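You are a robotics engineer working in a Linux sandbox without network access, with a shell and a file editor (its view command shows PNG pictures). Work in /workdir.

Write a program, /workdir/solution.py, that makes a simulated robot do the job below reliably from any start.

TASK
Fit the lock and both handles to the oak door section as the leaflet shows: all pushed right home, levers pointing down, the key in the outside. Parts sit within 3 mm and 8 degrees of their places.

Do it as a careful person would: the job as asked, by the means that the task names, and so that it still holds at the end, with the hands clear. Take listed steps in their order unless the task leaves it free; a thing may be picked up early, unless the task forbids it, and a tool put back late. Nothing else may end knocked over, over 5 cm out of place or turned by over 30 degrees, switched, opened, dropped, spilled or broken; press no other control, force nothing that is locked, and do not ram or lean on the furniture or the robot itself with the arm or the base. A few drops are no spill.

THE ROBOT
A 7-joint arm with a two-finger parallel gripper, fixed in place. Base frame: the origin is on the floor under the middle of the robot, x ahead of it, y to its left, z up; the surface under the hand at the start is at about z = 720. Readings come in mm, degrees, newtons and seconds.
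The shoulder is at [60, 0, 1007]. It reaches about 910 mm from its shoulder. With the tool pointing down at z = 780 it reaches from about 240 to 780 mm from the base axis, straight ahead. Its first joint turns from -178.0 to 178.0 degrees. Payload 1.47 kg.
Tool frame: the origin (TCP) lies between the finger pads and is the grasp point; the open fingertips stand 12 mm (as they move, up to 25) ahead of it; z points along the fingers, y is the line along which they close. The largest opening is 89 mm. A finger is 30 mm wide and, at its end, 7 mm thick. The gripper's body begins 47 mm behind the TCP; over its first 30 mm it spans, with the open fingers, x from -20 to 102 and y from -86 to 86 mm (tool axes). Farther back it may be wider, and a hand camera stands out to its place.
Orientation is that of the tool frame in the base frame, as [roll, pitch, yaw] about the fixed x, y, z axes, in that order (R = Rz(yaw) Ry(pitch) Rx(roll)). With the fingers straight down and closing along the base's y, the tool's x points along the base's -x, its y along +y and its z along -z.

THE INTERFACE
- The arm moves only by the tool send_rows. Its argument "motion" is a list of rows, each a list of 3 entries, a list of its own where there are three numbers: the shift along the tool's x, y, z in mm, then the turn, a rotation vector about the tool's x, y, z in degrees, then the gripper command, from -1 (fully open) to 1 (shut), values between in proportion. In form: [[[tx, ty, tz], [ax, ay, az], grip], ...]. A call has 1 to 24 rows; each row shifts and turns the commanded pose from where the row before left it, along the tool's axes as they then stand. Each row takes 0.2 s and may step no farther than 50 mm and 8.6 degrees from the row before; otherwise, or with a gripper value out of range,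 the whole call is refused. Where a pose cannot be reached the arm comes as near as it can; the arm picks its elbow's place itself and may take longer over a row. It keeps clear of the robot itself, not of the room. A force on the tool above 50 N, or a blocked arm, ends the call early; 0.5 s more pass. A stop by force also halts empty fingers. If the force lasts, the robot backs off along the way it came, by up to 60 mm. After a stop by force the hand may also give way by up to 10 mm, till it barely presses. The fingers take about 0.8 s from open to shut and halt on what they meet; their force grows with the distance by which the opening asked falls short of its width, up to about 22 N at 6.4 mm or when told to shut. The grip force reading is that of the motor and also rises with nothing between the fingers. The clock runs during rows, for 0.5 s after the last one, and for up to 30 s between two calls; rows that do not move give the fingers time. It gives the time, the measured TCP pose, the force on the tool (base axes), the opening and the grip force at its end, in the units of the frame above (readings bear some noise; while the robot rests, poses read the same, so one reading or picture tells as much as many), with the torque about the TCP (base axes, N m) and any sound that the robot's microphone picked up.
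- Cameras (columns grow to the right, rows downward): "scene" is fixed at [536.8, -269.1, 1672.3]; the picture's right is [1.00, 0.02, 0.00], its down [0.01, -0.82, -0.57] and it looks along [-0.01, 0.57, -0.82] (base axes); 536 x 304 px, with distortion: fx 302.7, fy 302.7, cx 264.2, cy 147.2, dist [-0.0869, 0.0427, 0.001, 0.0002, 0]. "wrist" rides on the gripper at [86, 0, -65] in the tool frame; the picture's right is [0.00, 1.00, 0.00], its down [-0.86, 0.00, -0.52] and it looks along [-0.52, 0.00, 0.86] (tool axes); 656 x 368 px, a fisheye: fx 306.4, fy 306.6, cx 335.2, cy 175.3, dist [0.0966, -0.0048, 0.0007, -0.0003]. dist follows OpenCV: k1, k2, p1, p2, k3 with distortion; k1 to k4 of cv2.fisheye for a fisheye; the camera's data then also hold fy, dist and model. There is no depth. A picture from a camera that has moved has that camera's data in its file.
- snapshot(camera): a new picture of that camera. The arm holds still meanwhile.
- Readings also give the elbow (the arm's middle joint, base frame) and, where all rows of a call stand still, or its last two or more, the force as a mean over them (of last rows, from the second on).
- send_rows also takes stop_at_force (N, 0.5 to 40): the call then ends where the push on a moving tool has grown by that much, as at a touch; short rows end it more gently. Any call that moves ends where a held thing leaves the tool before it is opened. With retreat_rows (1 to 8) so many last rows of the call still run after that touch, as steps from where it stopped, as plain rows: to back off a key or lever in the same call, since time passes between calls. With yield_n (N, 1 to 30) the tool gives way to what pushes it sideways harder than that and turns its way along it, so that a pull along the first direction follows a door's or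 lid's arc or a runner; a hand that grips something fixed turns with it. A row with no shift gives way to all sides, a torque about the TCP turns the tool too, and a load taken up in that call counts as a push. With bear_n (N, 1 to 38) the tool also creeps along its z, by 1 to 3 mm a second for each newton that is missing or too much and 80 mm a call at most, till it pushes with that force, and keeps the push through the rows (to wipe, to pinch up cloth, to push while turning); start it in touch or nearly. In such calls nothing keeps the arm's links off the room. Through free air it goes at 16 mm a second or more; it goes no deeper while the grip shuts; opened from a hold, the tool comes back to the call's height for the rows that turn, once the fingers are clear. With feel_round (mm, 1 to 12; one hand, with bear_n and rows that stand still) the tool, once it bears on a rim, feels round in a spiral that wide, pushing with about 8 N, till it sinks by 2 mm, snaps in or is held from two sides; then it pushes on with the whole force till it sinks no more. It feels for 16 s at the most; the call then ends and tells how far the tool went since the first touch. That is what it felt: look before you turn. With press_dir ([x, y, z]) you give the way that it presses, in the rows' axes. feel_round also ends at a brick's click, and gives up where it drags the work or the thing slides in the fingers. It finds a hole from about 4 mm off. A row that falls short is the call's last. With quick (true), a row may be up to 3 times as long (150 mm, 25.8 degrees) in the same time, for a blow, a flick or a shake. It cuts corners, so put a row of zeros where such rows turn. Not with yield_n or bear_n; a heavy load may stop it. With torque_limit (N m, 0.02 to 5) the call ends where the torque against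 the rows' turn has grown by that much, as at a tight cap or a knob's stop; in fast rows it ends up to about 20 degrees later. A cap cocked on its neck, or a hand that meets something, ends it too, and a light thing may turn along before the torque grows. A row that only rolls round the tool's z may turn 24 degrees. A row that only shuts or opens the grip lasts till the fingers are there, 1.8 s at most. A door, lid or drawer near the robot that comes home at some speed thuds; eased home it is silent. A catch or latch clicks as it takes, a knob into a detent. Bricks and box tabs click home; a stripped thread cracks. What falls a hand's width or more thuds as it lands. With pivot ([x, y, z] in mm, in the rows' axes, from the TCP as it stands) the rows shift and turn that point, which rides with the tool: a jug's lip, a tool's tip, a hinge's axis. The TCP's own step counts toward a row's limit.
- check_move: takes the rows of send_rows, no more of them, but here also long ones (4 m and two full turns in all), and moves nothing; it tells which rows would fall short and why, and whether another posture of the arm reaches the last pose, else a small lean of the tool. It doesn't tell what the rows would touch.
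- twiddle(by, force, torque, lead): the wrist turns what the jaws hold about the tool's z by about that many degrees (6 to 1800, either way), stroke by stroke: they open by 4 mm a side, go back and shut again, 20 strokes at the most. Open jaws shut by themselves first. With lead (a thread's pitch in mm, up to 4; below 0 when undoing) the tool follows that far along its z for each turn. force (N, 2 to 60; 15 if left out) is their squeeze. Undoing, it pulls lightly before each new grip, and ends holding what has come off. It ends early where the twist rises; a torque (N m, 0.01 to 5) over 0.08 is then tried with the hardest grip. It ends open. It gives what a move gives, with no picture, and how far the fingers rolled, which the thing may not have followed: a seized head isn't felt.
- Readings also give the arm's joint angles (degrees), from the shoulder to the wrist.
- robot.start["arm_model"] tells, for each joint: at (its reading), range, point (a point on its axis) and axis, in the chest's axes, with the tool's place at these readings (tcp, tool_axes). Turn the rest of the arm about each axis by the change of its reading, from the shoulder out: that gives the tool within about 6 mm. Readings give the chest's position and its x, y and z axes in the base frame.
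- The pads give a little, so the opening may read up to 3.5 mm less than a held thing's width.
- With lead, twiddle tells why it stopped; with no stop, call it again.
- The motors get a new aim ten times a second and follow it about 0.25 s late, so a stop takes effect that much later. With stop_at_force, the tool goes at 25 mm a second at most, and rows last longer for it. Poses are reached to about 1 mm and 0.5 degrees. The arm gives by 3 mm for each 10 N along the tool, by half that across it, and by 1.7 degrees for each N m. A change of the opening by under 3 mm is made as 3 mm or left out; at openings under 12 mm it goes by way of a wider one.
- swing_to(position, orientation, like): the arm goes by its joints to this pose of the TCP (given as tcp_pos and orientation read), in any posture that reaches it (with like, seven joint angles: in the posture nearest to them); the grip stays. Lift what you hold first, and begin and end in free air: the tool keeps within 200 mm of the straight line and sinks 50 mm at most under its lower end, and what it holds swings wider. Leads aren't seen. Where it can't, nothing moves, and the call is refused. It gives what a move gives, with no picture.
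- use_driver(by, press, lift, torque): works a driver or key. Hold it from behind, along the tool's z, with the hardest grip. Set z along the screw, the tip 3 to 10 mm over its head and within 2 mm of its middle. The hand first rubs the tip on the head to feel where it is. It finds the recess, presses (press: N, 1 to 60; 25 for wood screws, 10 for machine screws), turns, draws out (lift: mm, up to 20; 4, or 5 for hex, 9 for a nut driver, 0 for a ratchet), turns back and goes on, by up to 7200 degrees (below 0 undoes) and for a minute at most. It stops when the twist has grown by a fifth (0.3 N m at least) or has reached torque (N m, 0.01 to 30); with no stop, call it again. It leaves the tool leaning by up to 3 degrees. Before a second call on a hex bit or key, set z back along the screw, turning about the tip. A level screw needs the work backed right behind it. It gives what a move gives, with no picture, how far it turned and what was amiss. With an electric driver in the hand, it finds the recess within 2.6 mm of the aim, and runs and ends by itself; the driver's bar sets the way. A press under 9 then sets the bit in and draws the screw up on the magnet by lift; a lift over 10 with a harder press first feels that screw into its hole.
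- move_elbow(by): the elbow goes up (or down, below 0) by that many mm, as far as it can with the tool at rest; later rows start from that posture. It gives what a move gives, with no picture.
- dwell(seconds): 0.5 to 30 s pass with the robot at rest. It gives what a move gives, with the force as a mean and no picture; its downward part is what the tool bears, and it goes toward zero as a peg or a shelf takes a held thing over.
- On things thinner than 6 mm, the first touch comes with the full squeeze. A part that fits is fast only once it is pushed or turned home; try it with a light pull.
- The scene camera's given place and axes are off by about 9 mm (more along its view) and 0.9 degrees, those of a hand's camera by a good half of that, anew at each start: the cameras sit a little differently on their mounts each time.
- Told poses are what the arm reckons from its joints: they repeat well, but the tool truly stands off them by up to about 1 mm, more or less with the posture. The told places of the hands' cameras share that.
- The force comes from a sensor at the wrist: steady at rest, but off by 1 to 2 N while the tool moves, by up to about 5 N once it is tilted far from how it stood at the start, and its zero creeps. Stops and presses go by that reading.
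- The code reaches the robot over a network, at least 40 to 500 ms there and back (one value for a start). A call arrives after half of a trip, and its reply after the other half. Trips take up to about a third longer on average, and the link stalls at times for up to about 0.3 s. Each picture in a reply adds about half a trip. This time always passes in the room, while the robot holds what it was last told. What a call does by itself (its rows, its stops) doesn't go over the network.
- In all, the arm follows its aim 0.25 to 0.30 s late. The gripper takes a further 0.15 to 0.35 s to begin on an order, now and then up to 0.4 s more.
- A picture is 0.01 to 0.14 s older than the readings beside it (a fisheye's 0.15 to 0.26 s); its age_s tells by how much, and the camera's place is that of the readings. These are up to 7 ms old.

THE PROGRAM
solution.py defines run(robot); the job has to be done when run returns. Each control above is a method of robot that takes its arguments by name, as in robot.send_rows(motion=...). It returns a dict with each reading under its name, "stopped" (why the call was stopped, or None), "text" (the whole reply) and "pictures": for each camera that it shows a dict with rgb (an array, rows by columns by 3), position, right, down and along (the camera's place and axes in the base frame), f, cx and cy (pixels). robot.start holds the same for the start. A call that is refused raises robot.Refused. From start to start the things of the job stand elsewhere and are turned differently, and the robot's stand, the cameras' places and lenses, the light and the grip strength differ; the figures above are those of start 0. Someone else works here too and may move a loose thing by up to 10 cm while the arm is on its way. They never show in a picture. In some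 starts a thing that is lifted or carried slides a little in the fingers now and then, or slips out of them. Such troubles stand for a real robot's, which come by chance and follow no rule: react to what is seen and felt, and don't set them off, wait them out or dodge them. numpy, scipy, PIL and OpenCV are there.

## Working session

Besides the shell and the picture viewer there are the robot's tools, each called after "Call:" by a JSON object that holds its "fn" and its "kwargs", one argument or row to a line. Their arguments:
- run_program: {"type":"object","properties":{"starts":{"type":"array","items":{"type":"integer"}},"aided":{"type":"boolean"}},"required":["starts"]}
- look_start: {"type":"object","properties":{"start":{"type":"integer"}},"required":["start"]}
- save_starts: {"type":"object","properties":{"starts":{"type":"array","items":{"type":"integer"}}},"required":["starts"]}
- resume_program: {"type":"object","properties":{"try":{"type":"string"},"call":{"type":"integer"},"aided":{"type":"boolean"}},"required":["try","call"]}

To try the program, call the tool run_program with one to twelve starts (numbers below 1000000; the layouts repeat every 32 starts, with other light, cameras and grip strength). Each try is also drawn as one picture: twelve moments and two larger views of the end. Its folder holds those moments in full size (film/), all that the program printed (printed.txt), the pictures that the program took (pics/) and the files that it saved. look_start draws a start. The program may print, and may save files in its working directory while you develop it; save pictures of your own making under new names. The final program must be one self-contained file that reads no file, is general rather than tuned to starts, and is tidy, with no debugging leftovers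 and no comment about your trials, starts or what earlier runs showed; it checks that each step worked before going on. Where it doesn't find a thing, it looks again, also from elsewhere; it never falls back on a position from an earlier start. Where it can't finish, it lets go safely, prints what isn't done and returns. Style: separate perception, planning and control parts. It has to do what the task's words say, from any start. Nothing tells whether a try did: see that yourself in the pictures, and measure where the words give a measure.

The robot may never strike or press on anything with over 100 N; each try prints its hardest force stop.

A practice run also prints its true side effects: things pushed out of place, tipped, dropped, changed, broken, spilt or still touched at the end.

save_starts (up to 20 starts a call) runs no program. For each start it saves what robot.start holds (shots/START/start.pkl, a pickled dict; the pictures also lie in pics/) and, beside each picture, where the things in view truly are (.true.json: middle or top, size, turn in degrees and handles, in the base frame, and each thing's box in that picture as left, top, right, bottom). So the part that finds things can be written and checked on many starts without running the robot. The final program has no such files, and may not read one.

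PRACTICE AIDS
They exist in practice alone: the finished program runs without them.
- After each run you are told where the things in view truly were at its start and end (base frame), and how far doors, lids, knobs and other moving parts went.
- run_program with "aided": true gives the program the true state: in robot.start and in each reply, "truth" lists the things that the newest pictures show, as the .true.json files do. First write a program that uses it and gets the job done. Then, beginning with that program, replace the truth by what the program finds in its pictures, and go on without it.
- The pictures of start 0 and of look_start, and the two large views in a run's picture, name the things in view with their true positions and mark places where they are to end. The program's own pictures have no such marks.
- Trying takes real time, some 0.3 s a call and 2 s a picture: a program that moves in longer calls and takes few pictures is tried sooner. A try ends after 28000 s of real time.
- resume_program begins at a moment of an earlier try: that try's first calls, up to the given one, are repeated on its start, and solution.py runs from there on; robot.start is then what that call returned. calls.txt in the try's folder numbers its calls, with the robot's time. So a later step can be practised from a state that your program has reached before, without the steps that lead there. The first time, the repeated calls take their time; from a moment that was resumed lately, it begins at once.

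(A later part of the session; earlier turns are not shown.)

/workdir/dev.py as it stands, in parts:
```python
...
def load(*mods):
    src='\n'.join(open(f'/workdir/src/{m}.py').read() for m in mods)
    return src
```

```bash
cd /workdir && export OMP_NUM_THREADS=1; W=120 ./lg 033_start1 248 312 "reg \|anchor"; W=120 ./lg 033_start1 395 474 "reg \|anchor\|confirm"; W=120 ./lg 033_start1 59 94 "reg \|anchor\|confirm"
```

```text
[248]  review 3 lock b 0.65 d0.5/0 keyhol 0.60 d0.6/3 rose 0.57 d12.0/180 1s
[248]  plan HOME1 c1.4 take 0/55 0.0 leave 0/75 1.0 sh1 3s
[252]  confirm 0.34 [-0.  -0.  -0.1 -0.1 -0.   0.2] err [ 0.2  1.  -0.7]
[254]  confirm 0.27 [-0.  -0.2  0.4  0.   0.   0.3] err [ 0.3  0.9 -0.3]
[256]  confirm 0.29 [-0.   0.7  0.4  0.  -0.  -0.1] err [-0.2  1.4  0. ]
[259]  held 0.32 w49.7 [ 0.3 -0.5 -0.4 -0.1 -0.4  0.1] err [ 1.1  0.3 -0.2] 
[261]  held 0.33 w49.7 [ 0.  -0.2 -0.   0.1 -0.2 -0.1] err [ 0.3 -0.3  0. ] 
[261]  picked F [ 0.4 -0.1 -0.9]
[261]  carry HOME1 c1.0 take - leave 1/76 1.0 sh0
[263]  held 0.61 w49.7 [-0.  -0.1 -0.1  0.  -0.1 -0.1] err [ 0.6 -0.4  0.5] 
[274]   touch 0.6 3.10 
[277]  held 0.61 w49.7 [  0.   -0.1   1.4 -12.3  -0.8   0.3] err [ 1.  -0.3 -0.2] SLID
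[277]   aim [0.5 0.6 0.6] [-0.1  0.2 -0. ]
[279]  held 0.57 w49.7 [-0.   0.1  0.1 -0.  -0.4 -0. ] err [ 0.8 -0.5 -0.6] 
[279]   aim [0.5 0.  0.8] [-0.   0.2 -0.1]
[282]  held 0.60 w49.7 [-0.  -0.1 -0.1 -0.1  0.2  0.1] err [ 1.2 -0.9 -0.6] 
[296]   touch 0.6 3.10 
[299]  held 0.61 w49.7 [ 0.   0.1  0.1 -0.1  0.   0. ] err [ 1.2 -0.7 -0.5] 
[299]   aim [ 0.6  0.3 -0.4] [-0.1  0.2 -0. ]
[301]  held 0.57 w49.7 [ 0.   0.1  0.  -0.1 -0.1 -0. ] err [ 0.2 -0.6 -0.6] 
[301]   aim [ 0.7  0.3 -0.3] [-0.1  0.2 -0. ]
[303]   lead 4.0 -> 9.4 F [ 0.3  1.1 -0.3] off [ 0.7  0.3 -0.3]
[305]  held 0.56 w49.7 [ 0.  -0.1 -0.1  0.1 -0.3  0. ] err [ 0.4 -0.6 -0.7] 
[307]   lead 0.0 -> 8.9 F [ 0.2  0.6 -0.4] off [-0.   0.3 -0.3]
[309]  held 0.56 w49.7 [-0.   0.   0.   0.2 -0.4 -0.1] err [ 0.9 -0.9 -0.1] 
[311]   lead 0.0 -> 8.7 F [ 0.2  0.4 -0.3] off [ 1.4  0.3 -0.3]
[395]  held 0.31 w49.7 [-0.4  0.3 -0.3  0.3  0.5  0. ] err [ 0.7 -0.4 -0. ] 
[397]  held 0.45 w49.7 [-0.   0.   0.   0.2  0.2  0. ] err [ 0.2 -0.2  0.1] 
[397]  picked F [ 0.4  0.3 -0.4]
[397]  carry HOME0 c1.1 take - leave 1/-96 1.1 sh1
[399]  held 0.56 w49.7 [-0.   0.  -0.   0.1 -0.   0. ] err [ 0.   0.  -0.1] 
[412]   touch 0.6 2.90 
[415]  held 0.47 w49.7 [0.  0.1 0.6 2.5 0.2 0.1] err [ 0.   0.6 -0.5] SLID
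[415]   aim [-0.7 -0.1  0.4] [0.1 0.  0.1]
[416]   lead 16.0 -> 15.2 F [ 0.4 -0.4 -0.4] off [-0.7 -0.1  0.4]
[417]  held 0.49 w49.7 [-0.  -0.1  0.   0.2 -0.8  0. ] err [0.5 0.3 0.3] 
[417]   aim [-0.4  0.2  0.4] [ 0.  -0.   0.1]
[420]  held 0.58 w49.7 [ 0.   0.   0.   0.1 -0.  -0. ] err [-0.2 -0.3  0.5] 
[432]   touch 0.6 2.50 
[435]  held 0.32 w49.7 [ 0.2 -1.8  5.8 15.5 -1.6 -0.1] err [0.1 0.4 2.6] SLID
[435]   aim [-0.  -0.1  0.2] [ 0.  -0.1  0.1]
[436]   lead 16.0 -> 17.7 F [0.1 1.3 1.5] off [-0.  -0.1  0.2]
[437]  held 0.27 w49.7 [-0.   0.1 -0.2  0.  -0.2 -0. ] err [0.9 1.4 2.2] 
[437]   aim [-0.2  0.3  0.3] [ 0.1 -0.1  0. ]
[438]   lead 35.0 -> 36.3 F [ 0.4 -0.1 -0.1] off [-0.2  0.3  0.3]
[440]  held 0.32 w49.7 [ 0.  -0.1  0.  -0.1 -0.3 -0.1] err [0.1 1.3 2. ] 
[443]   touch 0.6 0.70 
[446]  held 0.26 w49.7 [ 0.1 -2.5  1.4  1.3 -6.3 -0. ] err [-0.   1.2 -0.1] SLID
[446]   aim [-0.3  0.1  0.4] [ 0.1 -0.1  0.1]
[447]   lead 16.0 -> 26.0 F [-0.5 -0.6  2.2] off [-0.3  0.1  0.4]
[448]  held 0.17 w49.7 [ 0.1 -0.   0.   0.1 -0.4  0. ] err [0.6 0.9 0.5] 
[448]   aim [-0.   0.3  0.5] [ 0.  -0.1  0.1]
[451]  held 0.22 w49.7 [-0.1 -0.1  0.1  0.2 -0.3 -0. ] err [0.4 0.6 0.4] 
[472]   touch 0.6 5.10 
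[473]  route None 0s
[473] SETBACK there is no free way
[59]  held 0.50 w22.0 [ 0.1 -0.   0.1  0.  -0.1 -0. ] err [2.  1.6 0.2] 
[59]  picked F [ 0.2  0.1 -4.7]
[59]  carry HOME0 c1.4 take - leave 15/-9 1.3 sh16
[63]  held 0.57 w22.0 [ 0.1 -0.1  0.1  0.  -0.   0. ] err [-1.4 -0.8 -0.2] 
[63]   aim [0.1 0.2 1.1] [0.  0.  0.1]
[64]   lead 79.0 -> 79.9 F [ 0.1 -0.2 -4.3] off [0.1 0.2 1.1]
[65]  held 0.57 w22.0 [ 0. -0.  0.  0. -0.  0.] err [-1.4 -0.9 -0.7] 
[65]   aim [0.2 0.2 1.7] [0. 0. 0.]
[68]   lead 16.0 -> 66.9 F [-0.9 -0.1 -3. ] off [0.2 0.2 1.7]
[70]  held 0.57 w22.0 [ 0. -0.  0. -0. -0. -0.] err [-1.3 -0.4 -0.5] 
[72]   lead 57.5 -> 66.5 F [-1.1 -0.3 -3.3] off [-0.4  0.3  1.7]
[74]  held 0.57 w22.0 [ 0.1 -0.   0.  -0.  -0.1 -0. ] err [-1.5 -0.4 -0.2] 
[76]   lead 56.8 -> 65.6 F [-0.2 -0.6 -3.4] off [-1.   0.2  1.7]
[78]  held 0.57 w22.0 [ 0. -0. -0. -0. -0. -0.] err [-1.1 -0.7 -0.1] 
[80]   lead 55.9 -> 66.4 F [-0.3 -1.  -3.1] off [-0.3  0.2  1.7]
[82]  held 0.58 w22.0 [-0.   0.  -0.1 -0.   0.  -0. ] err [-1.7 -0.6 -0.6] 
[84]   lead 56.5 -> 65.7 F [-0.7 -0.4 -2.9] off [-0.6 -0.3  1.7]
[86]  held 0.58 w22.0 [ 0.   0.   0.   0.  -0.1  0. ] err [-1.4 -0.8 -0.8] 
[90]   lead 16.0 -> 16.1 F [-0.   0.3 -4.2] off [-1.2 -0.5  1.7]
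[94]  push lock 10
```

```bash
cd /workdir && export OMP_NUM_THREADS=1; cat oz.py; python3 ov.py 033_start1 261 263 277 279 282 284 2>&1 | tail -1; python3 -c "
import pickle
for r in ('033_start1','033_start3'):
    D=pickle.load(open(f'runs/{r}/dev.pkl','rb')); print([s['call'] for s in D['shots'] if 250<s['call']<480])"
```

```text
from ov import *
# zoomed crops round a kind: oz.py RUN KINDINDEX calls...
def zoom(p,things,centre,R,others,size=420,label='',plain=False):
    c=p.project(centre); r=R*p.focal[0]/np.linalg.norm(centre-p.eye); k=size/(2*r)
    A=np.array([[k,0,size/2-k*c[0]],[0,k,size/2-k*c[1]]])
    im=cv2.warpAffine(np.ascontiguousarray(p.rgb[:,:,::-1]),A,(size,size),flags=cv2.INTER_CUBIC)
    for t in [] if plain else things:
        e=Edges(p,t,list(things)+list(others),2)
        if len(e.points):
            for o,w in zip(e.origin,e.misses(1.0)[1]): cv2.circle(im,tuple((A@np.r_[o,1]*16).astype(int)),18,(0,255,0) if w>0.35 else (0,0,255),-1,cv2.LINE_AA,4)
    cv2.putText(im,str(label),(4,16),0,0.55,(0,255,255),2); return im
def grid(ims,n):
    ims=ims+[0*ims[0]]*(-len(ims)%n); cv2.imwrite('ov.png',np.vstack([np.hstack(ims[i:i+n]) for i in range(0,len(ims),n)]))
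if __name__=='__main__':
    run=sys.argv[1]; D=load_run(run); kind=globals()[sys.argv[2]]; kw=dict(a.split('=') for a in sys.argv[3:] if '=' in a); ims=[]
    calls=[s['call'] for s in D['shots']]; want=[]
    for a in sys.argv[3:]:
        if '-' in a and '=' not in a: lo,hi=map(int,a.split('-')); want+=[c for c in calls if lo<=c<=hi]
        elif '=' not in a: want.append(int(a))
    for c in want:
        p,sc,part,s=shot(run,D,c,kw.get('after','1')=='1')
        if 'scene' in kw: sc=shot(run,D,int(kw['scene']),False)[1]
        it=part if part is not None and part.kind is kind else min(sc.of(kind),key=lambda i:np.linalg.norm(p.project(i.centre)-p.centre)+np.linalg.norm(i.centre-p.eye))
        for plain in ([True,False] if 'both' in kw else ['plain' in kw]):
            ims.append(zoom(p,[it]+([sc.door]+[f for f in sc.fitted() if f is not it] if 'door' in kw else []),it.centre+eval(kw.get('off','0')),float(kw.get('R',it.shape.radius*1.3)),sc.without(it),int(kw.get('size',420)),c,plain))
    grid(ims,int(kw.get('cols',3)))
ValueError: 284 is not in list
[252, 254, 256, 259, 261, 263, 277, 279, 282, 299, 301, 305, 309, 313, 317, 321, 325, 329, 333, 337, 341, 345, 349, 353, 357, 361, 365, 377, 380, 383, 388, 390, 392, 395, 397, 399, 415, 417, 420, 435, 437, 440, 446, 448, 451]
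[251, 254, 262, 264, 267, 269, 272, 274, 278, 283, 285, 291, 294, 297, 299, 301, 303, 306, 308, 310, 327, 329, 334, 338, 342, 346, 350, 354, 358, 362, 366, 370, 374, 378, 382, 386, 390, 394, 406, 409]
```

```bash
cd /workdir && ls && wc -l src/*.py && cp -r src bak/src_ctx6
```

```text
bak
build.py
cal0.pkl
cal1.pkl
corr0.npy
dev.py
door0.npy
e1.py
e2.py
ed.py
lab.py
lg
mont.py
mount0.npy
o1.txt
o2.txt
old
ov.png
ov.py
oz.py
pics
pm.py
rect.py
runs
shots
show.py
solution.py
src
start0
t1.py
t10.py
t11.py
t12.py
t13.py
t2.py
t20.py
t21.py
t22.py
t23.py
t24.py
t25.py
t26.py
t27.py
t28.py
t29.py
t3.py
t30.py
t31.py
t32.py
t33.py
t34.py
t35.py
t36.py
t37.py
t38.py
t39.py
t4.py
t40.py
t41.py
t5.py
t6.py
t7.py
t8.py
t9.py
tt.py
v
x20.py
x21.py
x22.py
x23.py
xraw.py
    76 src/arm.py
   166 src/cam.py
    99 src/debug.py
   110 src/fit.py
    81 src/geo.py
   123 src/grips.py
   297 src/job.py
    60 src/kin.py
    73 src/kinds.py
   156 src/models.py
   359 src/plan.py
   324 src/scene.py
   184 src/shape.py
  2108 total
```

```bash
cd /workdir && cat src/job.py
```

```text
# =============================================================================
# Control: the job
# =============================================================================

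TOUCH = 4.0                         # N
PUSHES = 10, 10, 20, 35             # N, for a part that stays out
MOST_FEEDS = 16
MOST_MOVES = 40
MOST_SETBACKS = 5                   # with one part


class Job:
    """Finds the parts, and fits them one by one."""

    def __init__(self, robot):
        self.arm, self.scene, self.load = Arm(robot), Scene(), None
        self.planner = Planner(Kinematics(robot.start), self.arm.mount, self.scene)

    # ---- going and looking ----

    def travel(self, goal):
        """Go to the goal by a free way; whether there is one."""
        load = self.load and (self.load.part.shape, self.load.held)
        obstacles = self.planner.obstacles(self.load and self.load.part)
        poses = self.planner.route(self.arm.tool, self.arm.q, goal, self.arm.width, obstacles, load)
        if poses is not None and not self.arm.follow(poses):
            raise Setback("the arm was stopped on its way")
        self.feel_load()
        return poses is not None

    def go_to(self, goal):
        if not self.travel(goal):
            raise Setback("there is no free way")

    def look_from(self, poses):
        return [self.arm.picture() for T in poses if self.travel(T)]

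    def survey(self):
        """Find the door, set the camera's place by it, and find all else."""
        pictures = []
        for views, spots in self.planner.door_searches():
            pictures += self.look_from(views)
            if self.scene.find_door(spots, pictures):
                break
        else:
            raise Setback("the door section is not to be seen")
        pictures += self.look_from(self.planner.bench_views(0))
        self.scene.calibrate(pictures)
        self.scene.find_missing(pictures, self.scene.door.centre, BENCH_RADIUS)
        self.scene.calibrate(pictures + self.look_from(self.planner.door_views((-1, 1))))

    def search(self, round_number):
        """Look over the whole bench again, each round from other places."""
        pictures = self.look_from(self.planner.bench_views(round_number))
        self.scene.review(pictures, self.scene.door.centre, BENCH_RADIUS)
        self.scene.map_bench(pictures)
        self.scene.find_missing(pictures, self.scene.door.centre, BENCH_RADIUS)

    def examine(self, thing, count):
        """Look closely at this thing and its neighbours, and more widely for any that are gone."""
        centre = thing.centre
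        pictures = self.look_from(self.planner.views_round(thing, count))
        if self.scene.review(pictures, centre, 130):
            pictures += self.look_from(self.planner.wide_views(centre))
            self.scene.review(pictures, centre, 250)
            self.scene.find_missing(pictures, centre, 200)
            raise Setback("something is not where it was")

    # ---- holding ----

    def feel_load(self):
        if self.load and abs(self.arm.width - self.load.contact.width) > 3.5:
            self.lose_load()

    def lose_load(self):
        part, self.load = self.load.part, None
        self.scene.items.remove(part)
        raise Setback(f"the {part.kind.name} slipped from the fingers")

    def watch_load(self):
        """Take a picture, and see in it how the load sits in the fingers."""
        self.feel_load()
        picture, part = self.arm.picture(), self.load.part
        self.load.see(picture.in_tool_frame(self.scene.without(part)))
        part.T = picture.tool @ self.load.held
        return picture

    def held_grip(self):
        return Grip(self.load.contact, inv(self.load.held), 0.0, self.load.exact)

    def pick(self, part, move):
        take, grip = move.take, move.grip
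        self.arm.open_to(take.opening)
        self.go_to(raised(take.tool, APPROACH * take.away))
        try:
            for gap, step in ((20, 4), (0, 1.0)):
                if not self.scene.confirm(part, self.arm.picture()):
                    raise Setback(f"the {part.kind.name} is not where it was")
                goal = raised(part.T @ grip.tool, gap * take.away)
                if not self.arm.slide(goal, step, TOUCH) and gap_between(self.arm.tool, goal)[0] > 2.5:
                    raise Setback(f"the hand met something on its way to the {part.kind.name}")
            self.scene.confirm(part, self.arm.picture())
            load = Load(part, grip, self.arm.tool)
            self.arm.open_to(0)
            if abs(self.arm.width - grip.width) > 2.5:
                raise Setback(f"the fingers did not close right on the {part.kind.name}")
            load.see(self.arm.picture().in_tool_frame(self.scene.without(part)))
            if not self.arm.slide(raised(self.arm.tool, self.scene.lift_needed(part) * Z), 4, 14):
                raise Setback(f"the {part.kind.name} does not come up")
        except Setback:
            self.let_go(take)
            raise
        self.load = load
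        self.watch_load()

    def let_go(self, stance):
        self.load = None
        self.arm.open_to(stance.opening)
        self.arm.slide(raised(self.arm.tool, 12 * stance.away), 3)
        self.arm.slide(raised(self.arm.tool, (APPROACH - 12) * stance.away), 12)

    def set_down(self):
        """Lower the load onto a free spot of the bench, however it comes to lie."""
        part = self.load.part
        any(self.travel(T) for T in self.planner.over_free_spots(part, self.load.held))
        height = apply(self.arm.tool @ self.load.held, part.shape.outline)[:, 2].min() - self.scene.height
        self.arm.slide(raised(self.arm.tool, -(height + 10) * Z), 1.5, TOUCH)
        part.T = self.arm.tool @ self.load.held
        self.let_go(Stance(self.arm.tool, Z, self.arm.width + 12, 0))

    # ---- putting in ----

    def sound(self, site):
        """Touch the door's top with the load's leading end, which tells its height better than a picture."""
        load, touches = self.load, []
        for resting, point in self.planner.soundings(load.part.kind, site):
            if not touches:
                self.go_to(raised(resting, 16 * Z) @ inv(load.held))
                self.watch_load()
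            self.arm.slide(raised(resting, 3 * Z) @ inv(load.held), 2, TOUCH)
            touches.append((self.arm.touch_down(8, 0.6), point))
            self.arm.slide(raised(self.arm.tool, 10 * Z), 4)
        load.touches = [] if any(tool is None for tool, _ in touches) else touches

    def aim(self, site):
        """Look at the load and the site; where the load has to go, by the arm's own reckoning."""
        picture, load = self.watch_load(), self.load
        told = picture.tool
        target = told @ inv(self.scene.register(picture, site.base)) @ self.scene.target(load.part, site, picture)
        if load.touches and site.sideways:
            heights = [apply(inv(self.scene.door.T) @ tool @ load.held, point)[2] for tool, point in load.touches]
            roll = np.degrees((heights[0] - heights[-1]) / (2 * FITTINGS[load.part.kind].pegs or 1))
            target = nudged(target, site.way, 0, np.mean(heights) - (target - site.T)[2, 3], roll)
        return target

    def approach(self, site):
        """Bring the load right before its site; where it has to go."""
        for _ in range(4):
            if site.sideways:
                self.sound(site)
            self.go_to(raised(site.T, -(site.depth + 24) * site.way) @ inv(self.load.held))
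            self.lead(self.aim(site), site, site.depth + 5, 4)
            target = self.aim(site)
            if self.load.touches or not site.sideways:
                return target
            self.lead(target, site, site.depth + 24, 4, None)
        raise Setback(f"the {self.load.part.kind.name} doesn't stay put in the fingers")

    def short_of(self, target, site):
        return (target - self.arm.tool @ self.load.held)[:3, 3] @ site.way

    def lead(self, target, site, short, step, force=TOUCH):
        """Lead the load to this far short of the target; how far short it comes to be."""
        self.arm.slide(raised(target, -short * site.way) @ inv(self.load.held), step, force)
        return self.short_of(target, site)

    def feed(self, target, site, short, end):
        """Lead the load on from this far short of the target, slowly at first; how far short it comes to be."""
        for goal, step in ((max(end, short - 12), 0.6), (end, 1.2)):
            if short > goal and (short := self.lead(target, site, goal, step)) > goal + 1:
                break
        return short

    def work_in(self, site, end, enough):
        """Lead the load in. Where it meets a lead-in it is moved as that pushes it; on a rim it feels round."""
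        aim, short, unloaded = self.approach(site), site.depth + 5, self.arm.force
        offset, feels = np.zeros(3), itertools.cycle(FEELS)
        feel = next(feels)
        for _ in range(MOST_FEEDS if site.depth else 1):
            target = nudged(raised(aim, offset), site.way, *feel)
            self.lead(target, site, short, 1.0, None)
            short = self.feed(target, site, short, end)
            if enough <= short < 15 and FITTINGS[self.load.part.kind].pegs:
                self.arm.feel_in(site.way, 2, 10)
                short = self.short_of(target, site)
                return short if short < enough else None
            if short < enough:
                return short
            push = self.arm.force - unloaded
            sideways = push - (push @ site.way) * site.way
            if np.linalg.norm(sideways) > 0.6 and np.linalg.norm(offset) < 4:
                offset = offset + 0.6 * unit(sideways)
            else:
                feel = next(feels)
            short = self.lead(target, site, short + 2.5, 1.5, None)
            self.watch_load()
        return None

    def put(self, move):
        """Bring the load to its site, and let it go once it is borne there."""
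        site, part = move.site, self.load.part
        end, enough = (-1.5, 3) if site.home is None else (move.leave.short, max(FITTINGS[part.kind].most_short, move.leave.short + 1.5))
        short = self.work_in(site, -1.5 if part.kind is LEVER and end == 0 else end, enough)
        if short is None or (site.sideways and self.arm.touch_down(6, 1.5) is None):
            self.arm.slide(raised(self.arm.tool, (self.short_of(site.T, site) - site.depth - 24) * site.way), 3)
            raise Setback(f"the {part.kind.name} does not go in")
        self.feel_load()
        self.scene.place(part, site, max(short, 0))
        self.let_go(move.leave)

    def push(self, part, way, force):
        """Push a part that is in the door towards its home, with the fingers."""
        opening, above, start, end = self.planner.pushing(part, way)
        self.arm.open_to(opening)
        self.go_to(above)
        picture = self.arm.picture()
        bias = picture.tool.copy() @ inv(self.scene.register(picture, self.scene.door))
        if self.arm.slide(bias @ start, 4, TOUCH):
            self.arm.slide(bias @ end, 1.0, force)
            part.T = self.scene.home_of(part)
            self.arm.slide(bias @ raised(end, -10 * way), 5)
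        self.arm.slide(raised(self.arm.tool, APPROACH * Z), 15)

    def make_good(self, sides):
        """Look at the door from these sides, and push home whatever stands out; whether all is home."""
        pushes = Counter()
        while proud := self.scene.inspect(self.look_from(self.planner.door_views(sides))):
            carriers = [part for part in proud if part.kind.through]        # other parts ride on these
            if any(pushes[part] == len(PUSHES) for part in proud):
                return False
            for part in carriers or proud:
                self.push(part, self.scene.way_home(part), PUSHES[pushes[part]])
                pushes[part] += 1
            sides = (-1, 1)
        return True

    def advance(self, part):
        """Move the part once: into the door, or to where it can be taken better."""
        self.examine(part, 3)
        move = self.planner.next_move(part)
        if move is None:
            raise Setback(f"there is no way to take the {part.kind.name}")
        if move.site.base in self.scene.of(*BOARDS):
            self.examine(Thing(part.shape, move.site.T), 2)
        self.pick(part, move)
        move = self.planner.carry_on(part, self.held_grip(), move)
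        if move is None:
            raise Setback(f"the {part.kind.name} sits badly in the fingers")
        self.put(move)
        if part.home is not None:
            self.push(part, move.site.way, 10)
            self.make_good(self.scene.sides_of(move.site.way) if part.kind.anchor is None else (-1, 1))

    def next_step(self):
        """The kinds of part that the first unfinished step still needs."""
        return next(filter(None, ([kind for kind in kinds if self.scene.unfitted(kind)] for kinds in STEPS)), [])

    def assemble(self):
        """Work through the steps, going back to one that has come undone; whether all is home in the end."""
        setbacks, searches = Counter(), itertools.count(1)
        for _ in range(MOST_MOVES):
            kinds = self.next_step()
            loose = [part for part in self.scene.of(*kinds) if part.home is None]
            part = min(loose, key=lambda part: (setbacks[part], kinds.index(part.kind)), default=None)
            if setbacks[part] >= MOST_SETBACKS:
                break
            try:
                if self.load:
                    self.set_down()
                elif part:
                    self.advance(part)
                elif kinds:
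                    self.search(next(searches))
                elif self.make_good((-1, 1)) and not self.next_step():
                    return True
            except Setback as setback:
                print(f"Trying again: {setback}.")
                setbacks[part] += 1
        return False

    def run(self):
        self.survey()
        self.assemble()


def run(robot):
    Job(robot).run()
```

```bash
cd /workdir && cat src/plan.py
```

```text
# =============================================================================
# Planning: free paths, views, and how to move a part
# =============================================================================

ARM_RADIUS = 58.0
APPROACH = 60.0                     # length of the straight way to and from a grip
LEAST_GAP = 0.9
REGRIP_COST = 3.0
OVERHANG = 6.0                      # of a part's leading end, when it is to touch the door's top


def raised(T, offset):
    """The pose moved by this offset in the base frame."""
    return shift(offset) @ T


def steepness(poses):
    """The angles between the tool's z and straight down."""
    return np.degrees(np.arccos(np.clip(-poses[..., 2, 2], -1, 1)))


def in_steps(A, B, length, angle):
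    """Poses from A, left out, to B in even steps that are no larger than these."""
    count = max(1, int(np.ceil(np.max(np.divide(gap_between(A, B), (length, angle))))))
    return [blend(A, B, k / count) for k in range(1, count + 1)]


def nudged(T, way, sideways, upwards, roll):
    """The pose moved across the way, and rolled about it."""
    about = frame(T[:3, 3], Z if abs(way[2]) < 0.7 else T[:3, 1], way)
    return about @ twist((upwards, sideways, 0, 0, 0, roll)) @ inv(about) @ T


class Site:
    """A place for a part on a base, if any, reached straight along way; it meets something from depth short of it on."""

    def __init__(self, local, base=None, way=-Z, depth=0.0, cost=0.0, home=None):
        self.local, self.base, self.way, self.depth, self.cost, self.home = local, base, way, depth, cost, home

    @property
    def T(self):
        return self.local if self.base is None else self.base.T @ self.local

    @property
    def sideways(self):
        return abs(self.way[2]) < 0.7


class Stance:
    """The tool's pose where it takes or leaves a part, and the way by which the open hand comes or goes."""

    def __init__(self, tool, away, opening, cost, short=0.0):
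        self.tool, self.away, self.opening, self.cost, self.short = tool, away, opening, cost, short


class Move:
    """A part taken with a grip and left at a site."""

    def __init__(self, grip, take, site, leave, cost):
        self.grip, self.take, self.site, self.leave, self.cost = grip, take, site, leave, cost


class Planner:
    """Finds ways for the arm among the things of the scene."""

    def __init__(self, kinematics, mount, scene):
        self.kinematics, self.mount, self.scene = kinematics, mount, scene
        column = Shape().prism(arc((0, 0), 80, count=13)[:-1], -270, 80).prism(arc((0, 0), 175, count=13)[:-1], -400, -264)
        self.body = Thing(column, shift(kinematics.shoulder))

    def obstacles(self, *left_out):
        return [*self.scene.without(*left_out), *self.scene.walls]

    def postures(self, poses, near=None):
        """Postures for the poses, and whether the arm takes them with ease."""
        q, reached = self.kinematics.inverse(np.array(poses), near)
        return q, reached & (q[:, 1] > -32) & (np.abs(q[:, 2]) < 60) & (q[:, 5] > 12) & (np.abs(q[:, 6]) < 170)

    def gap(self, tool, opening, obstacles, limit, load=None):
        """The least gap, up to limit, from the obstacles and the bench to the hand and its load."""
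        hand = Thing(hand_shape(round(opening)), tool)
        for thing in [hand] if load is None else [hand, Thing(load[0], tool @ load[1])]:
            limit = min(limit, apply(thing.T, thing.shape.outline)[:, 2].min() - self.scene.height)
            for obstacle in (*obstacles, self.body):
                limit = thing.clearance(obstacle, limit) if limit > -1 else limit
        return limit

    def arm_gap(self, q, obstacles, limit):
        """The least gap, up to limit, from the obstacles and the bench to the forearm in these postures."""
        joints = self.kinematics.forward(q)[1].swapaxes(0, 1)
        axis = np.r_[np.linspace(joints[3], joints[5], 9), np.linspace(joints[5], joints[6], 3)].reshape(-1, 3)
        gaps = [obstacle.distance(axis, ARM_RADIUS + limit + 1) for obstacle in obstacles]
        return min(limit, min([axis[:, 2].min() - self.scene.height, *gaps]) - ARM_RADIUS)

    def arm_is_free(self, poses, obstacles, least_gap=5):
        q, reached = self.postures(poses)
        return reached.all() and self.arm_gap(q, obstacles, least_gap) >= least_gap

    # ---- paths ----

    def route(self, start, q, goal, opening, obstacles, load=None):
        """Tool poses that lead freely from start, in posture q, to the goal; None if there are none."""
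        end, reached = self.postures([goal])
        heights = self.scene.height + np.array([0, 130, 200, 270, 340, 420])[int(gap_between(start, goal)[0] > 100):]
        for pull, height in itertools.product((0, 70, 160), heights) if reached[0] else ():
            tops = [self.drawn_in(raised(T, max(0, height - T[2, 3]) * Z), pull) for T in (start, goal)]
            ends, reached = self.postures(tops, [q, end[0]])
            if reached.all():
                sweep = np.linspace(*ends, int(np.abs(ends[1] - ends[0]).max() / 4) + 2)
                middle = list(self.kinematics.forward(sweep)[0])
                poses = [*in_steps(start, tops[0], 25, 6), *middle[1:-1], tops[1], *in_steps(tops[1], goal, 25, 6)]
                if self.is_free(poses, opening, obstacles, load):
                    return poses
        return None

    def drawn_in(self, T, pull):
        outward = (T[:3, 3] - self.kinematics.shoulder) * (1, 1, 0)
        return raised(T, -np.clip(np.linalg.norm(outward) - 420, 0, pull) * unit(outward))

    def is_free(self, poses, opening, obstacles, load):
        """Whether a path keeps clear of everything, the more so the farther it is from its ends."""
        run = np.cumsum([0] + [np.dot(gap_between(A, B), (1, 1.5)) for A, B in zip(poses, poses[1:])])
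        needs = np.clip(0.15 * np.minimum(run, run[-1] - run) - 1, -0.5, 20)
        q, reached = self.postures(poses)
        order = np.argsort(np.arange(len(poses)) * 0.618 % 1)
        return (self.arm_gap(q[reached], obstacles, 4) >= 4
                and all(self.gap(poses[k], opening, obstacles, needs[k], load) >= needs[k] for k in order))

    # ---- views ----

    def viewpoint(self, target, side, slant, distance):
        """The tool's pose from which the camera sees the target just clear of the fingers.

        The camera stands towards the heading side from the target, slant degrees off the vertical.
        """
        sight = self.mount.T[:3, :3] @ apply(turn(X, 8), Z)
        T = frame((0, 0, 0), level(side), -Z) @ turn(Y, np.degrees(np.arctan2(-sight[0], sight[2])) - slant)
        return raised(T, target - apply(T, self.mount.T[:3, 3] + distance * sight))

    def views(self, target, options, least_gap=25):
        """Of the options (side, slant, distance), in their order, the tool poses that are reached and free."""
        poses, obstacles = [self.viewpoint(target, *option) for option in options], self.obstacles()
        for T, q, reached in zip(poses, *self.postures(poses)):
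            if reached and self.arm_gap(q, obstacles, self.gap(T, FULL_OPENING, obstacles, least_gap)) >= least_gap:
                yield T

    def one_view_each(self, wishes):
        """For each (target, side, slant, distance) the view asked for, or one much like it."""
        changes = sorted(itertools.product((0, -20, 20), (0, -9, 9, -18, 18)), key=lambda change: np.abs(change) @ (1, 2.1))
        for target, side, slant, distance in wishes:
            yield from itertools.islice(self.views(target, [(side + a, slant + b, distance + 1.5 * abs(b)) for a, b in changes]), 1)

    def door_searches(self):
        """Rounds of views from high over the bench, each with the spots at which the door may stand."""
        base = self.kinematics.shoulder * (1, 1, 0) + BENCH_HEIGHT * Z
        spots = spots_round(base, 700)
        for sides in ((55, 25, -5), (-35, 10, 40, 80), (110, -65)):
            yield self.one_view_each((base + 500 * level(side), side, 2, 500) for side in sides), spots[cdist(spots, [base])[:, 0] > 300]

    def bench_views(self, round_number):
        """A near and a far row of views along the bench; they differ from round to round."""
        ahead, stagger = heading(self.scene.foot[:3, 0]), (0, 50, -50)[round_number % 3]
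        rows = [(-70, y, 14) for y in (-340, -120, 120, 340)] + [(150, y, -14) for y in (340, 120, -120, -340)]
        return self.one_view_each((apply(self.scene.foot, (x - abs(stagger), y + stagger, 0)), ahead - stagger / 2, slant, 405)
                                  for x, y, slant in rows)

    def door_views(self, sides):
        """Two close views of each of these sides of the door."""
        ahead = heading(self.scene.door.T[:3, 0])
        return self.one_view_each((apply(self.scene.door.T, (x, 30 * side, -50)), ahead + side * swing, slant, distance)
                                  for side in sides for x, swing, slant, distance in ((-10, 115, 32, 235), (10, 62, 50, 215)))

    def wide_views(self, centre):
        ahead = heading(centre - self.kinematics.shoulder)
        return self.one_view_each((centre, ahead + swing, slant, 390) for swing, slant in ((-70, 18), (0, -10), (70, 18)))

    def views_round(self, item, count):
        """Tool poses for close looks at the item from different sides."""
        options = itertools.product(range(0, 360, 30), (-25, -5, 15, 35), (200, 270))
        points, others = apply(item.T, item.shape.points), self.scene.without(item)
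        poses = list(self.views(item.centre, list(options), 35))
        eyes = np.array([apply(T, self.mount.T[:3, 3]) for T in poses]).reshape(-1, 3)
        shown = np.array([1 - np.any([other.hides(eye, points) for other in others], 0).mean() for eye in eyes])
        worth, chosen = 3 * shown - np.linalg.norm(eyes - item.centre, axis=1) / 200 - steepness(np.array(poses)) / 100, []
        for _ in range(min(count, len(poses))):
            spread = cdist(unit(eyes - item.centre), unit(eyes[chosen] - item.centre)).min(1, initial=0.9)
            chosen.append(np.argmax(worth + 2 * spread))
        return sorted((poses[k] for k in chosen), key=lambda T: wrap(heading(T[:, 0]) - heading(item.centre)))

    # ---- moving parts ----

    def stance(self, tool, part, width, openings, obstacles):
        """The best way for the open hand to or from a part that it holds with the tool at this pose."""
        tight, best = self.gap(tool, width, obstacles, 4), None
        for opening, away in itertools.product(openings, (-tool[:3, 2], Z)) if tight > LEAST_GAP else ():
            opening, gap = min(opening, FULL_OPENING), tight
            poses = [raised(tool, length * away) for length in (0, 8, 20, 38, APPROACH)]
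            for T in poses:
                if gap > LEAST_GAP:
                    gap = Thing(hand_shape(round(opening)), T).clearance(part, self.gap(T, opening, obstacles, gap))
            cost = (4 - gap) / 2.5 + (openings[0] - opening) / 30
            if gap > LEAST_GAP and (best is None or cost < best.cost - 0.05) and self.arm_is_free(poses[::4], obstacles):
                best = Stance(tool, away, opening, cost)
            if best is not None and gap >= tight - 0.1:
                break
        return best

    def taking(self, part, grip, obstacles):
        tool = part.T @ grip.tool
        way_up = [raised(tool, share * self.scene.lift_needed(part) * Z) for share in (0.3, 0.6, 1)]
        stance = self.stance(tool, part, grip.width, (grip.width + 16, grip.width + 9), obstacles)
        free = stance and all(self.gap(T, grip.width, obstacles, 1) >= 1 for T in way_up) and self.arm_is_free(way_up[-1:], obstacles)
        return stance if free else None

    def leaving(self, kind, grip, site, obstacles):
        most_short = FITTINGS[kind].most_short if site.home is not None else 0
        for short in np.arange(max(0, most_short - 24), most_short + 0.1, 1.0):
            T = raised(site.T, -short * site.way)
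            if short == most_short or self.gap(T @ grip.tool, grip.width, obstacles, 1.5) >= 1.5:
                break
        stance = self.stance(T @ grip.tool, Thing(kind.shape, T), grip.width, (grip.width + 9,), obstacles)
        way_in = [raised(site.T @ grip.tool, -length * site.way) for length in np.linspace(short + 4, site.depth + 20, 4)]
        if stance is None or any(self.gap(T, grip.width, obstacles, 1) < 1 for T in way_in) or not self.arm_is_free(way_in[-1:], obstacles):
            return None
        stance.short, stance.cost = short, stance.cost + short / max(most_short, 1)
        return stance

    def strain(self, tools, widths):
        """The cost of these tool poses, by their steepness and a low wrist; endless where the hand would dip into the bench."""
        up, corners = tools[:, 2, :3], np.concatenate([solid.corners for solid in hand_shape(0).solids[6:]])
        tips = up[:, 2] * fingertip(widths) - np.abs(up[:, 0]) * PAD_HALF - np.abs(up[:, 1]) * (widths / 2 + 7.5)
        clear = tools[:, 2, 3] + np.minimum(tips, (up @ corners.T).min(1)) > self.scene.height + LEAST_GAP
        wrist = tools[:, 2, 3] - WRIST_LENGTH * up[:, 2] - self.scene.height
        return np.where(clear & (steepness(tools) < 100), (steepness(tools) / 45) ** 2 + (130 - wrist).clip(0) / 20, np.inf)

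    def pairs(self, part, sites, grips, held):
        """Yield (least cost, site, grip) for all that the arm reaches, the cheapest first."""
        tools, widths = np.array([grip.tool for grip in grips]), np.array([grip.width for grip in grips])
        costs = np.array([grip.cost for grip in grips]) + (0 if held else self.strain(part.T @ tools, widths))
        usable, taken = np.flatnonzero(np.isfinite(costs)), {}
        ends = np.array([site.T @ tools[usable] for site in sites])
        costs = np.array([costs[usable] + site.cost + self.strain(poses, widths[usable]) for site, poses in zip(sites, ends)])
        costs[np.einsum("sgij,j,si->sg", ends[..., :3, :3], self.mount.T[:3, 3], [site.way for site in sites]) > 20] = np.inf
        order = np.transpose(np.unravel_index(np.argsort(costs, None)[:np.isfinite(costs).sum()], costs.shape))
        while len(order):
            new = [k for k in set(order[:100, 1]) if k not in taken]
            if new:
                taken.update(zip(new, held | self.postures(part.T @ tools[usable[new]])[1]))
                order = order[[taken.get(k, True) for k in order[:, 1]]]
                continue
            batch, order = order[:100], order[100:]
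            for s, k in batch[self.postures(ends[batch[:, 0], batch[:, 1]])[1]]:
                yield costs[s, k], sites[s], grips[usable[k]]

    def best_move(self, part, sites, grips, obstacles, held, rivals, onward=lambda site: 0):
        """The cheapest of the first few ways to bring the part to one of the sites; onward tells the cost from a site on."""
        take = lru_cache(None)(lambda grip: None if held else self.taking(part, grip, obstacles))
        moves, rests = [], {}
        for cost, site, grip in itertools.islice(self.pairs(part, sites, grips, held), 2500) if sites and grips else ():
            if len(moves) >= rivals or len(rests) > 24:
                break
            if (held or take(grip)) and np.isfinite(rests.get(site, 0)):
                leave = self.leaving(part.kind, grip, site, obstacles)
                if leave and site not in rests:
                    rests[site] = onward(site)
                if leave and np.isfinite(rests[site]):
                    moves.append(Move(grip, take(grip), site, leave, cost + leave.cost + rests[site] + (0 if held else take(grip).cost)))
        return min(moves, key=lambda move: move.cost, default=None)

    def homes(self, kind):
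        """The sites in the door that still lack a part of this kind."""
        door, taken = self.scene.door, [item.home for item in self.scene.of(kind)]
        return [Site(home @ twin, door, sign * (door.T @ home)[:3, :3] @ kind.entry, FITTINGS[kind].depth, home=k)
                for k, home in enumerate(self.scene.homes(kind)) if k not in taken
                for twin in kind.twins for sign in (1, -1)[:1 + kind.through]]

    def vacant(self, part, sites):
        others = [other for other in self.scene.without(part) if other.kind in PARTS + LEAFLETS]
        return [site for site in sites if all(Thing(part.shape, site.T).clearance(other, 6) >= 6 for other in others)]

    def bench_sites(self, part, attitudes):
        """Sites at free spots of the bench; the later spots and attitudes count for less."""
        return self.vacant(part, [Site(shift(spot) @ T, cost=0.1 * n + 0.3 * (k // 2))
                                  for n, spot in enumerate(self.scene.free_spots(part, 3))
                                  for k, attitude in enumerate(attitudes) for T in resting(part.shape, [attitude], 30)])

    def stations(self, part):
        """Sites where the part can be set down to be taken anew, this time as it has to be held."""
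        kind, sites = part.kind, []
        if kind in (PLATE, ROSE):
            return self.bench_sites(part, [turn(Y, roll) @ twin for roll in (0, -20, 20, -40, 40) for twin in kind.twins])
        if kind not in (LOCK, LEVER):
            return self.open_sites(part)
        for board in self.scene.of(*BOARDS):
            sites += [Site(T, board, depth=58 if kind is LEVER else 28) for T in board.kind.holders.get(kind, ())]
        if kind is LOCK and not self.scene.fitted():
            sites += [Site(shift(0, 0, 6.5) @ turn(Z, a) @ turn(X, b) @ shift(0, 0, 35), self.scene.door, cost=1.0)
                      for a in (0, 180) for b in (-90, 90)]
        return self.vacant(part, sites)

    def open_sites(self, part):
        """Sites where the part would lie as it does now, but with room all round."""
        return self.bench_sites(part, [max(part.kind.attitudes, key=lambda attitude: attitude[2, :3] @ part.T[2, :3])])

    def next_move(self, part, grip=None, stops=2, at=None):
        """The part's next move on its way into the door, with so many stops at most; None if there is none.

        grip is the one in which it is held by now; at is a pose for a rough plan from there.
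        """
        held, start, obstacles = grip is not None, part if at is None else Item(part.kind, at), self.obstacles(part)
        grips, rough = [grip] if held else FITTINGS[part.kind].grips, at is not None
        move = self.best_move(start, self.homes(part.kind), [grip for grip in grips if grip.exact], obstacles, held, 1 if rough else 30)
        for later, sites in enumerate((self.stations, self.open_sites)[:stops]):
            def onward(site):
                rest = self.next_move(part, None, later, site.T)
                return np.inf if rest is None else rest.cost + REGRIP_COST

            if move is None or move.cost > (2 * later + 1) * (REGRIP_COST + 2):
                detour = self.best_move(start, sites(part), grips, obstacles, held, 1 if rough else (8, 2)[later], onward)
                move = min(filter(None, (move, detour)), key=lambda move: move.cost, default=None)
        return move

    def carry_on(self, part, grip, move):
        """The move as planned, with the grip as it has turned out; failing that, a new one."""
        obstacles = self.obstacles(part)
        return self.best_move(part, [move.site], [grip], obstacles, True, 1) or self.next_move(part, grip)

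    def over_free_spots(self, part, held):
        """Poses of the tool, pointing down, that hold the part a little over free spots of the bench."""
        for spot, swing in itertools.product(self.scene.free_spots(part, 3), (0, 60, -60)):
            T = frame(spot, level(heading(spot) + swing), -Z)
            outline = apply(T @ held, part.shape.outline)
            yield raised(T, spot - np.r_[outline[:, :2].mean(0), outline[:, 2].min() - APPROACH])

    def soundings(self, kind, site):
        """Poses of the part with its leading end, or each peg in turn, on the door's top; with each, the point that touches."""
        fitting, door = FITTINGS[kind], self.scene.door.T
        up, across = door[:3, 2], np.cross(site.way, door[:3, 2])
        for side in (-1, 1) if fitting.pegs else (0,):
            foot = side * fitting.pegs * across - OVERHANG / 2 * site.way
            point = apply(inv(site.T), site.T[:3, 3] + fitting.front * site.way - fitting.sole * up + foot)
            T = nudged(site.T, site.way, 0, 0, 8 * side)
            yield raised(T, door[:3, 3] + (OVERHANG - 22) * site.way + foot - apply(T, point)), point

    def pushing(self, part, way):
        """The opening, and the tool's poses over, before and at the end of a push that brings the part home.

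        A lever hangs on the spindle so that it would take that along; a push that rises lifts it free.
        """
        fitting, home, slack = FITTINGS[part.kind], self.scene.home_of(part), self.scene.slack(part)
        back = apply(home, fitting.back * (1, np.sign(way @ home[:3, 1]) if part.kind.through else 1, 1))
        tip, run = fingertip(fitting.straddle), max((home - part.T)[:3, 3] @ way, 0) + (4 if part.kind is LEVER else 8)
        if part.kind is LOCK:
            end = frame(back + tip * Z, home[:3, 0] + home[:3, 1], -Z)
        else:
            end = frame(back - PAD_HALF * way + (tip - 5) * Z, -way, -Z)
        course = way + (part.kind is LEVER and not slack) * min(1.5, 20 / run) * Z
        start, beyond = raised(end, -run * course), 0 if slack or part.kind.through or part.kind is KEY else 3
        return fitting.straddle, raised(start, 45 * Z), start, raised(end, (beyond - slack) * course)
```

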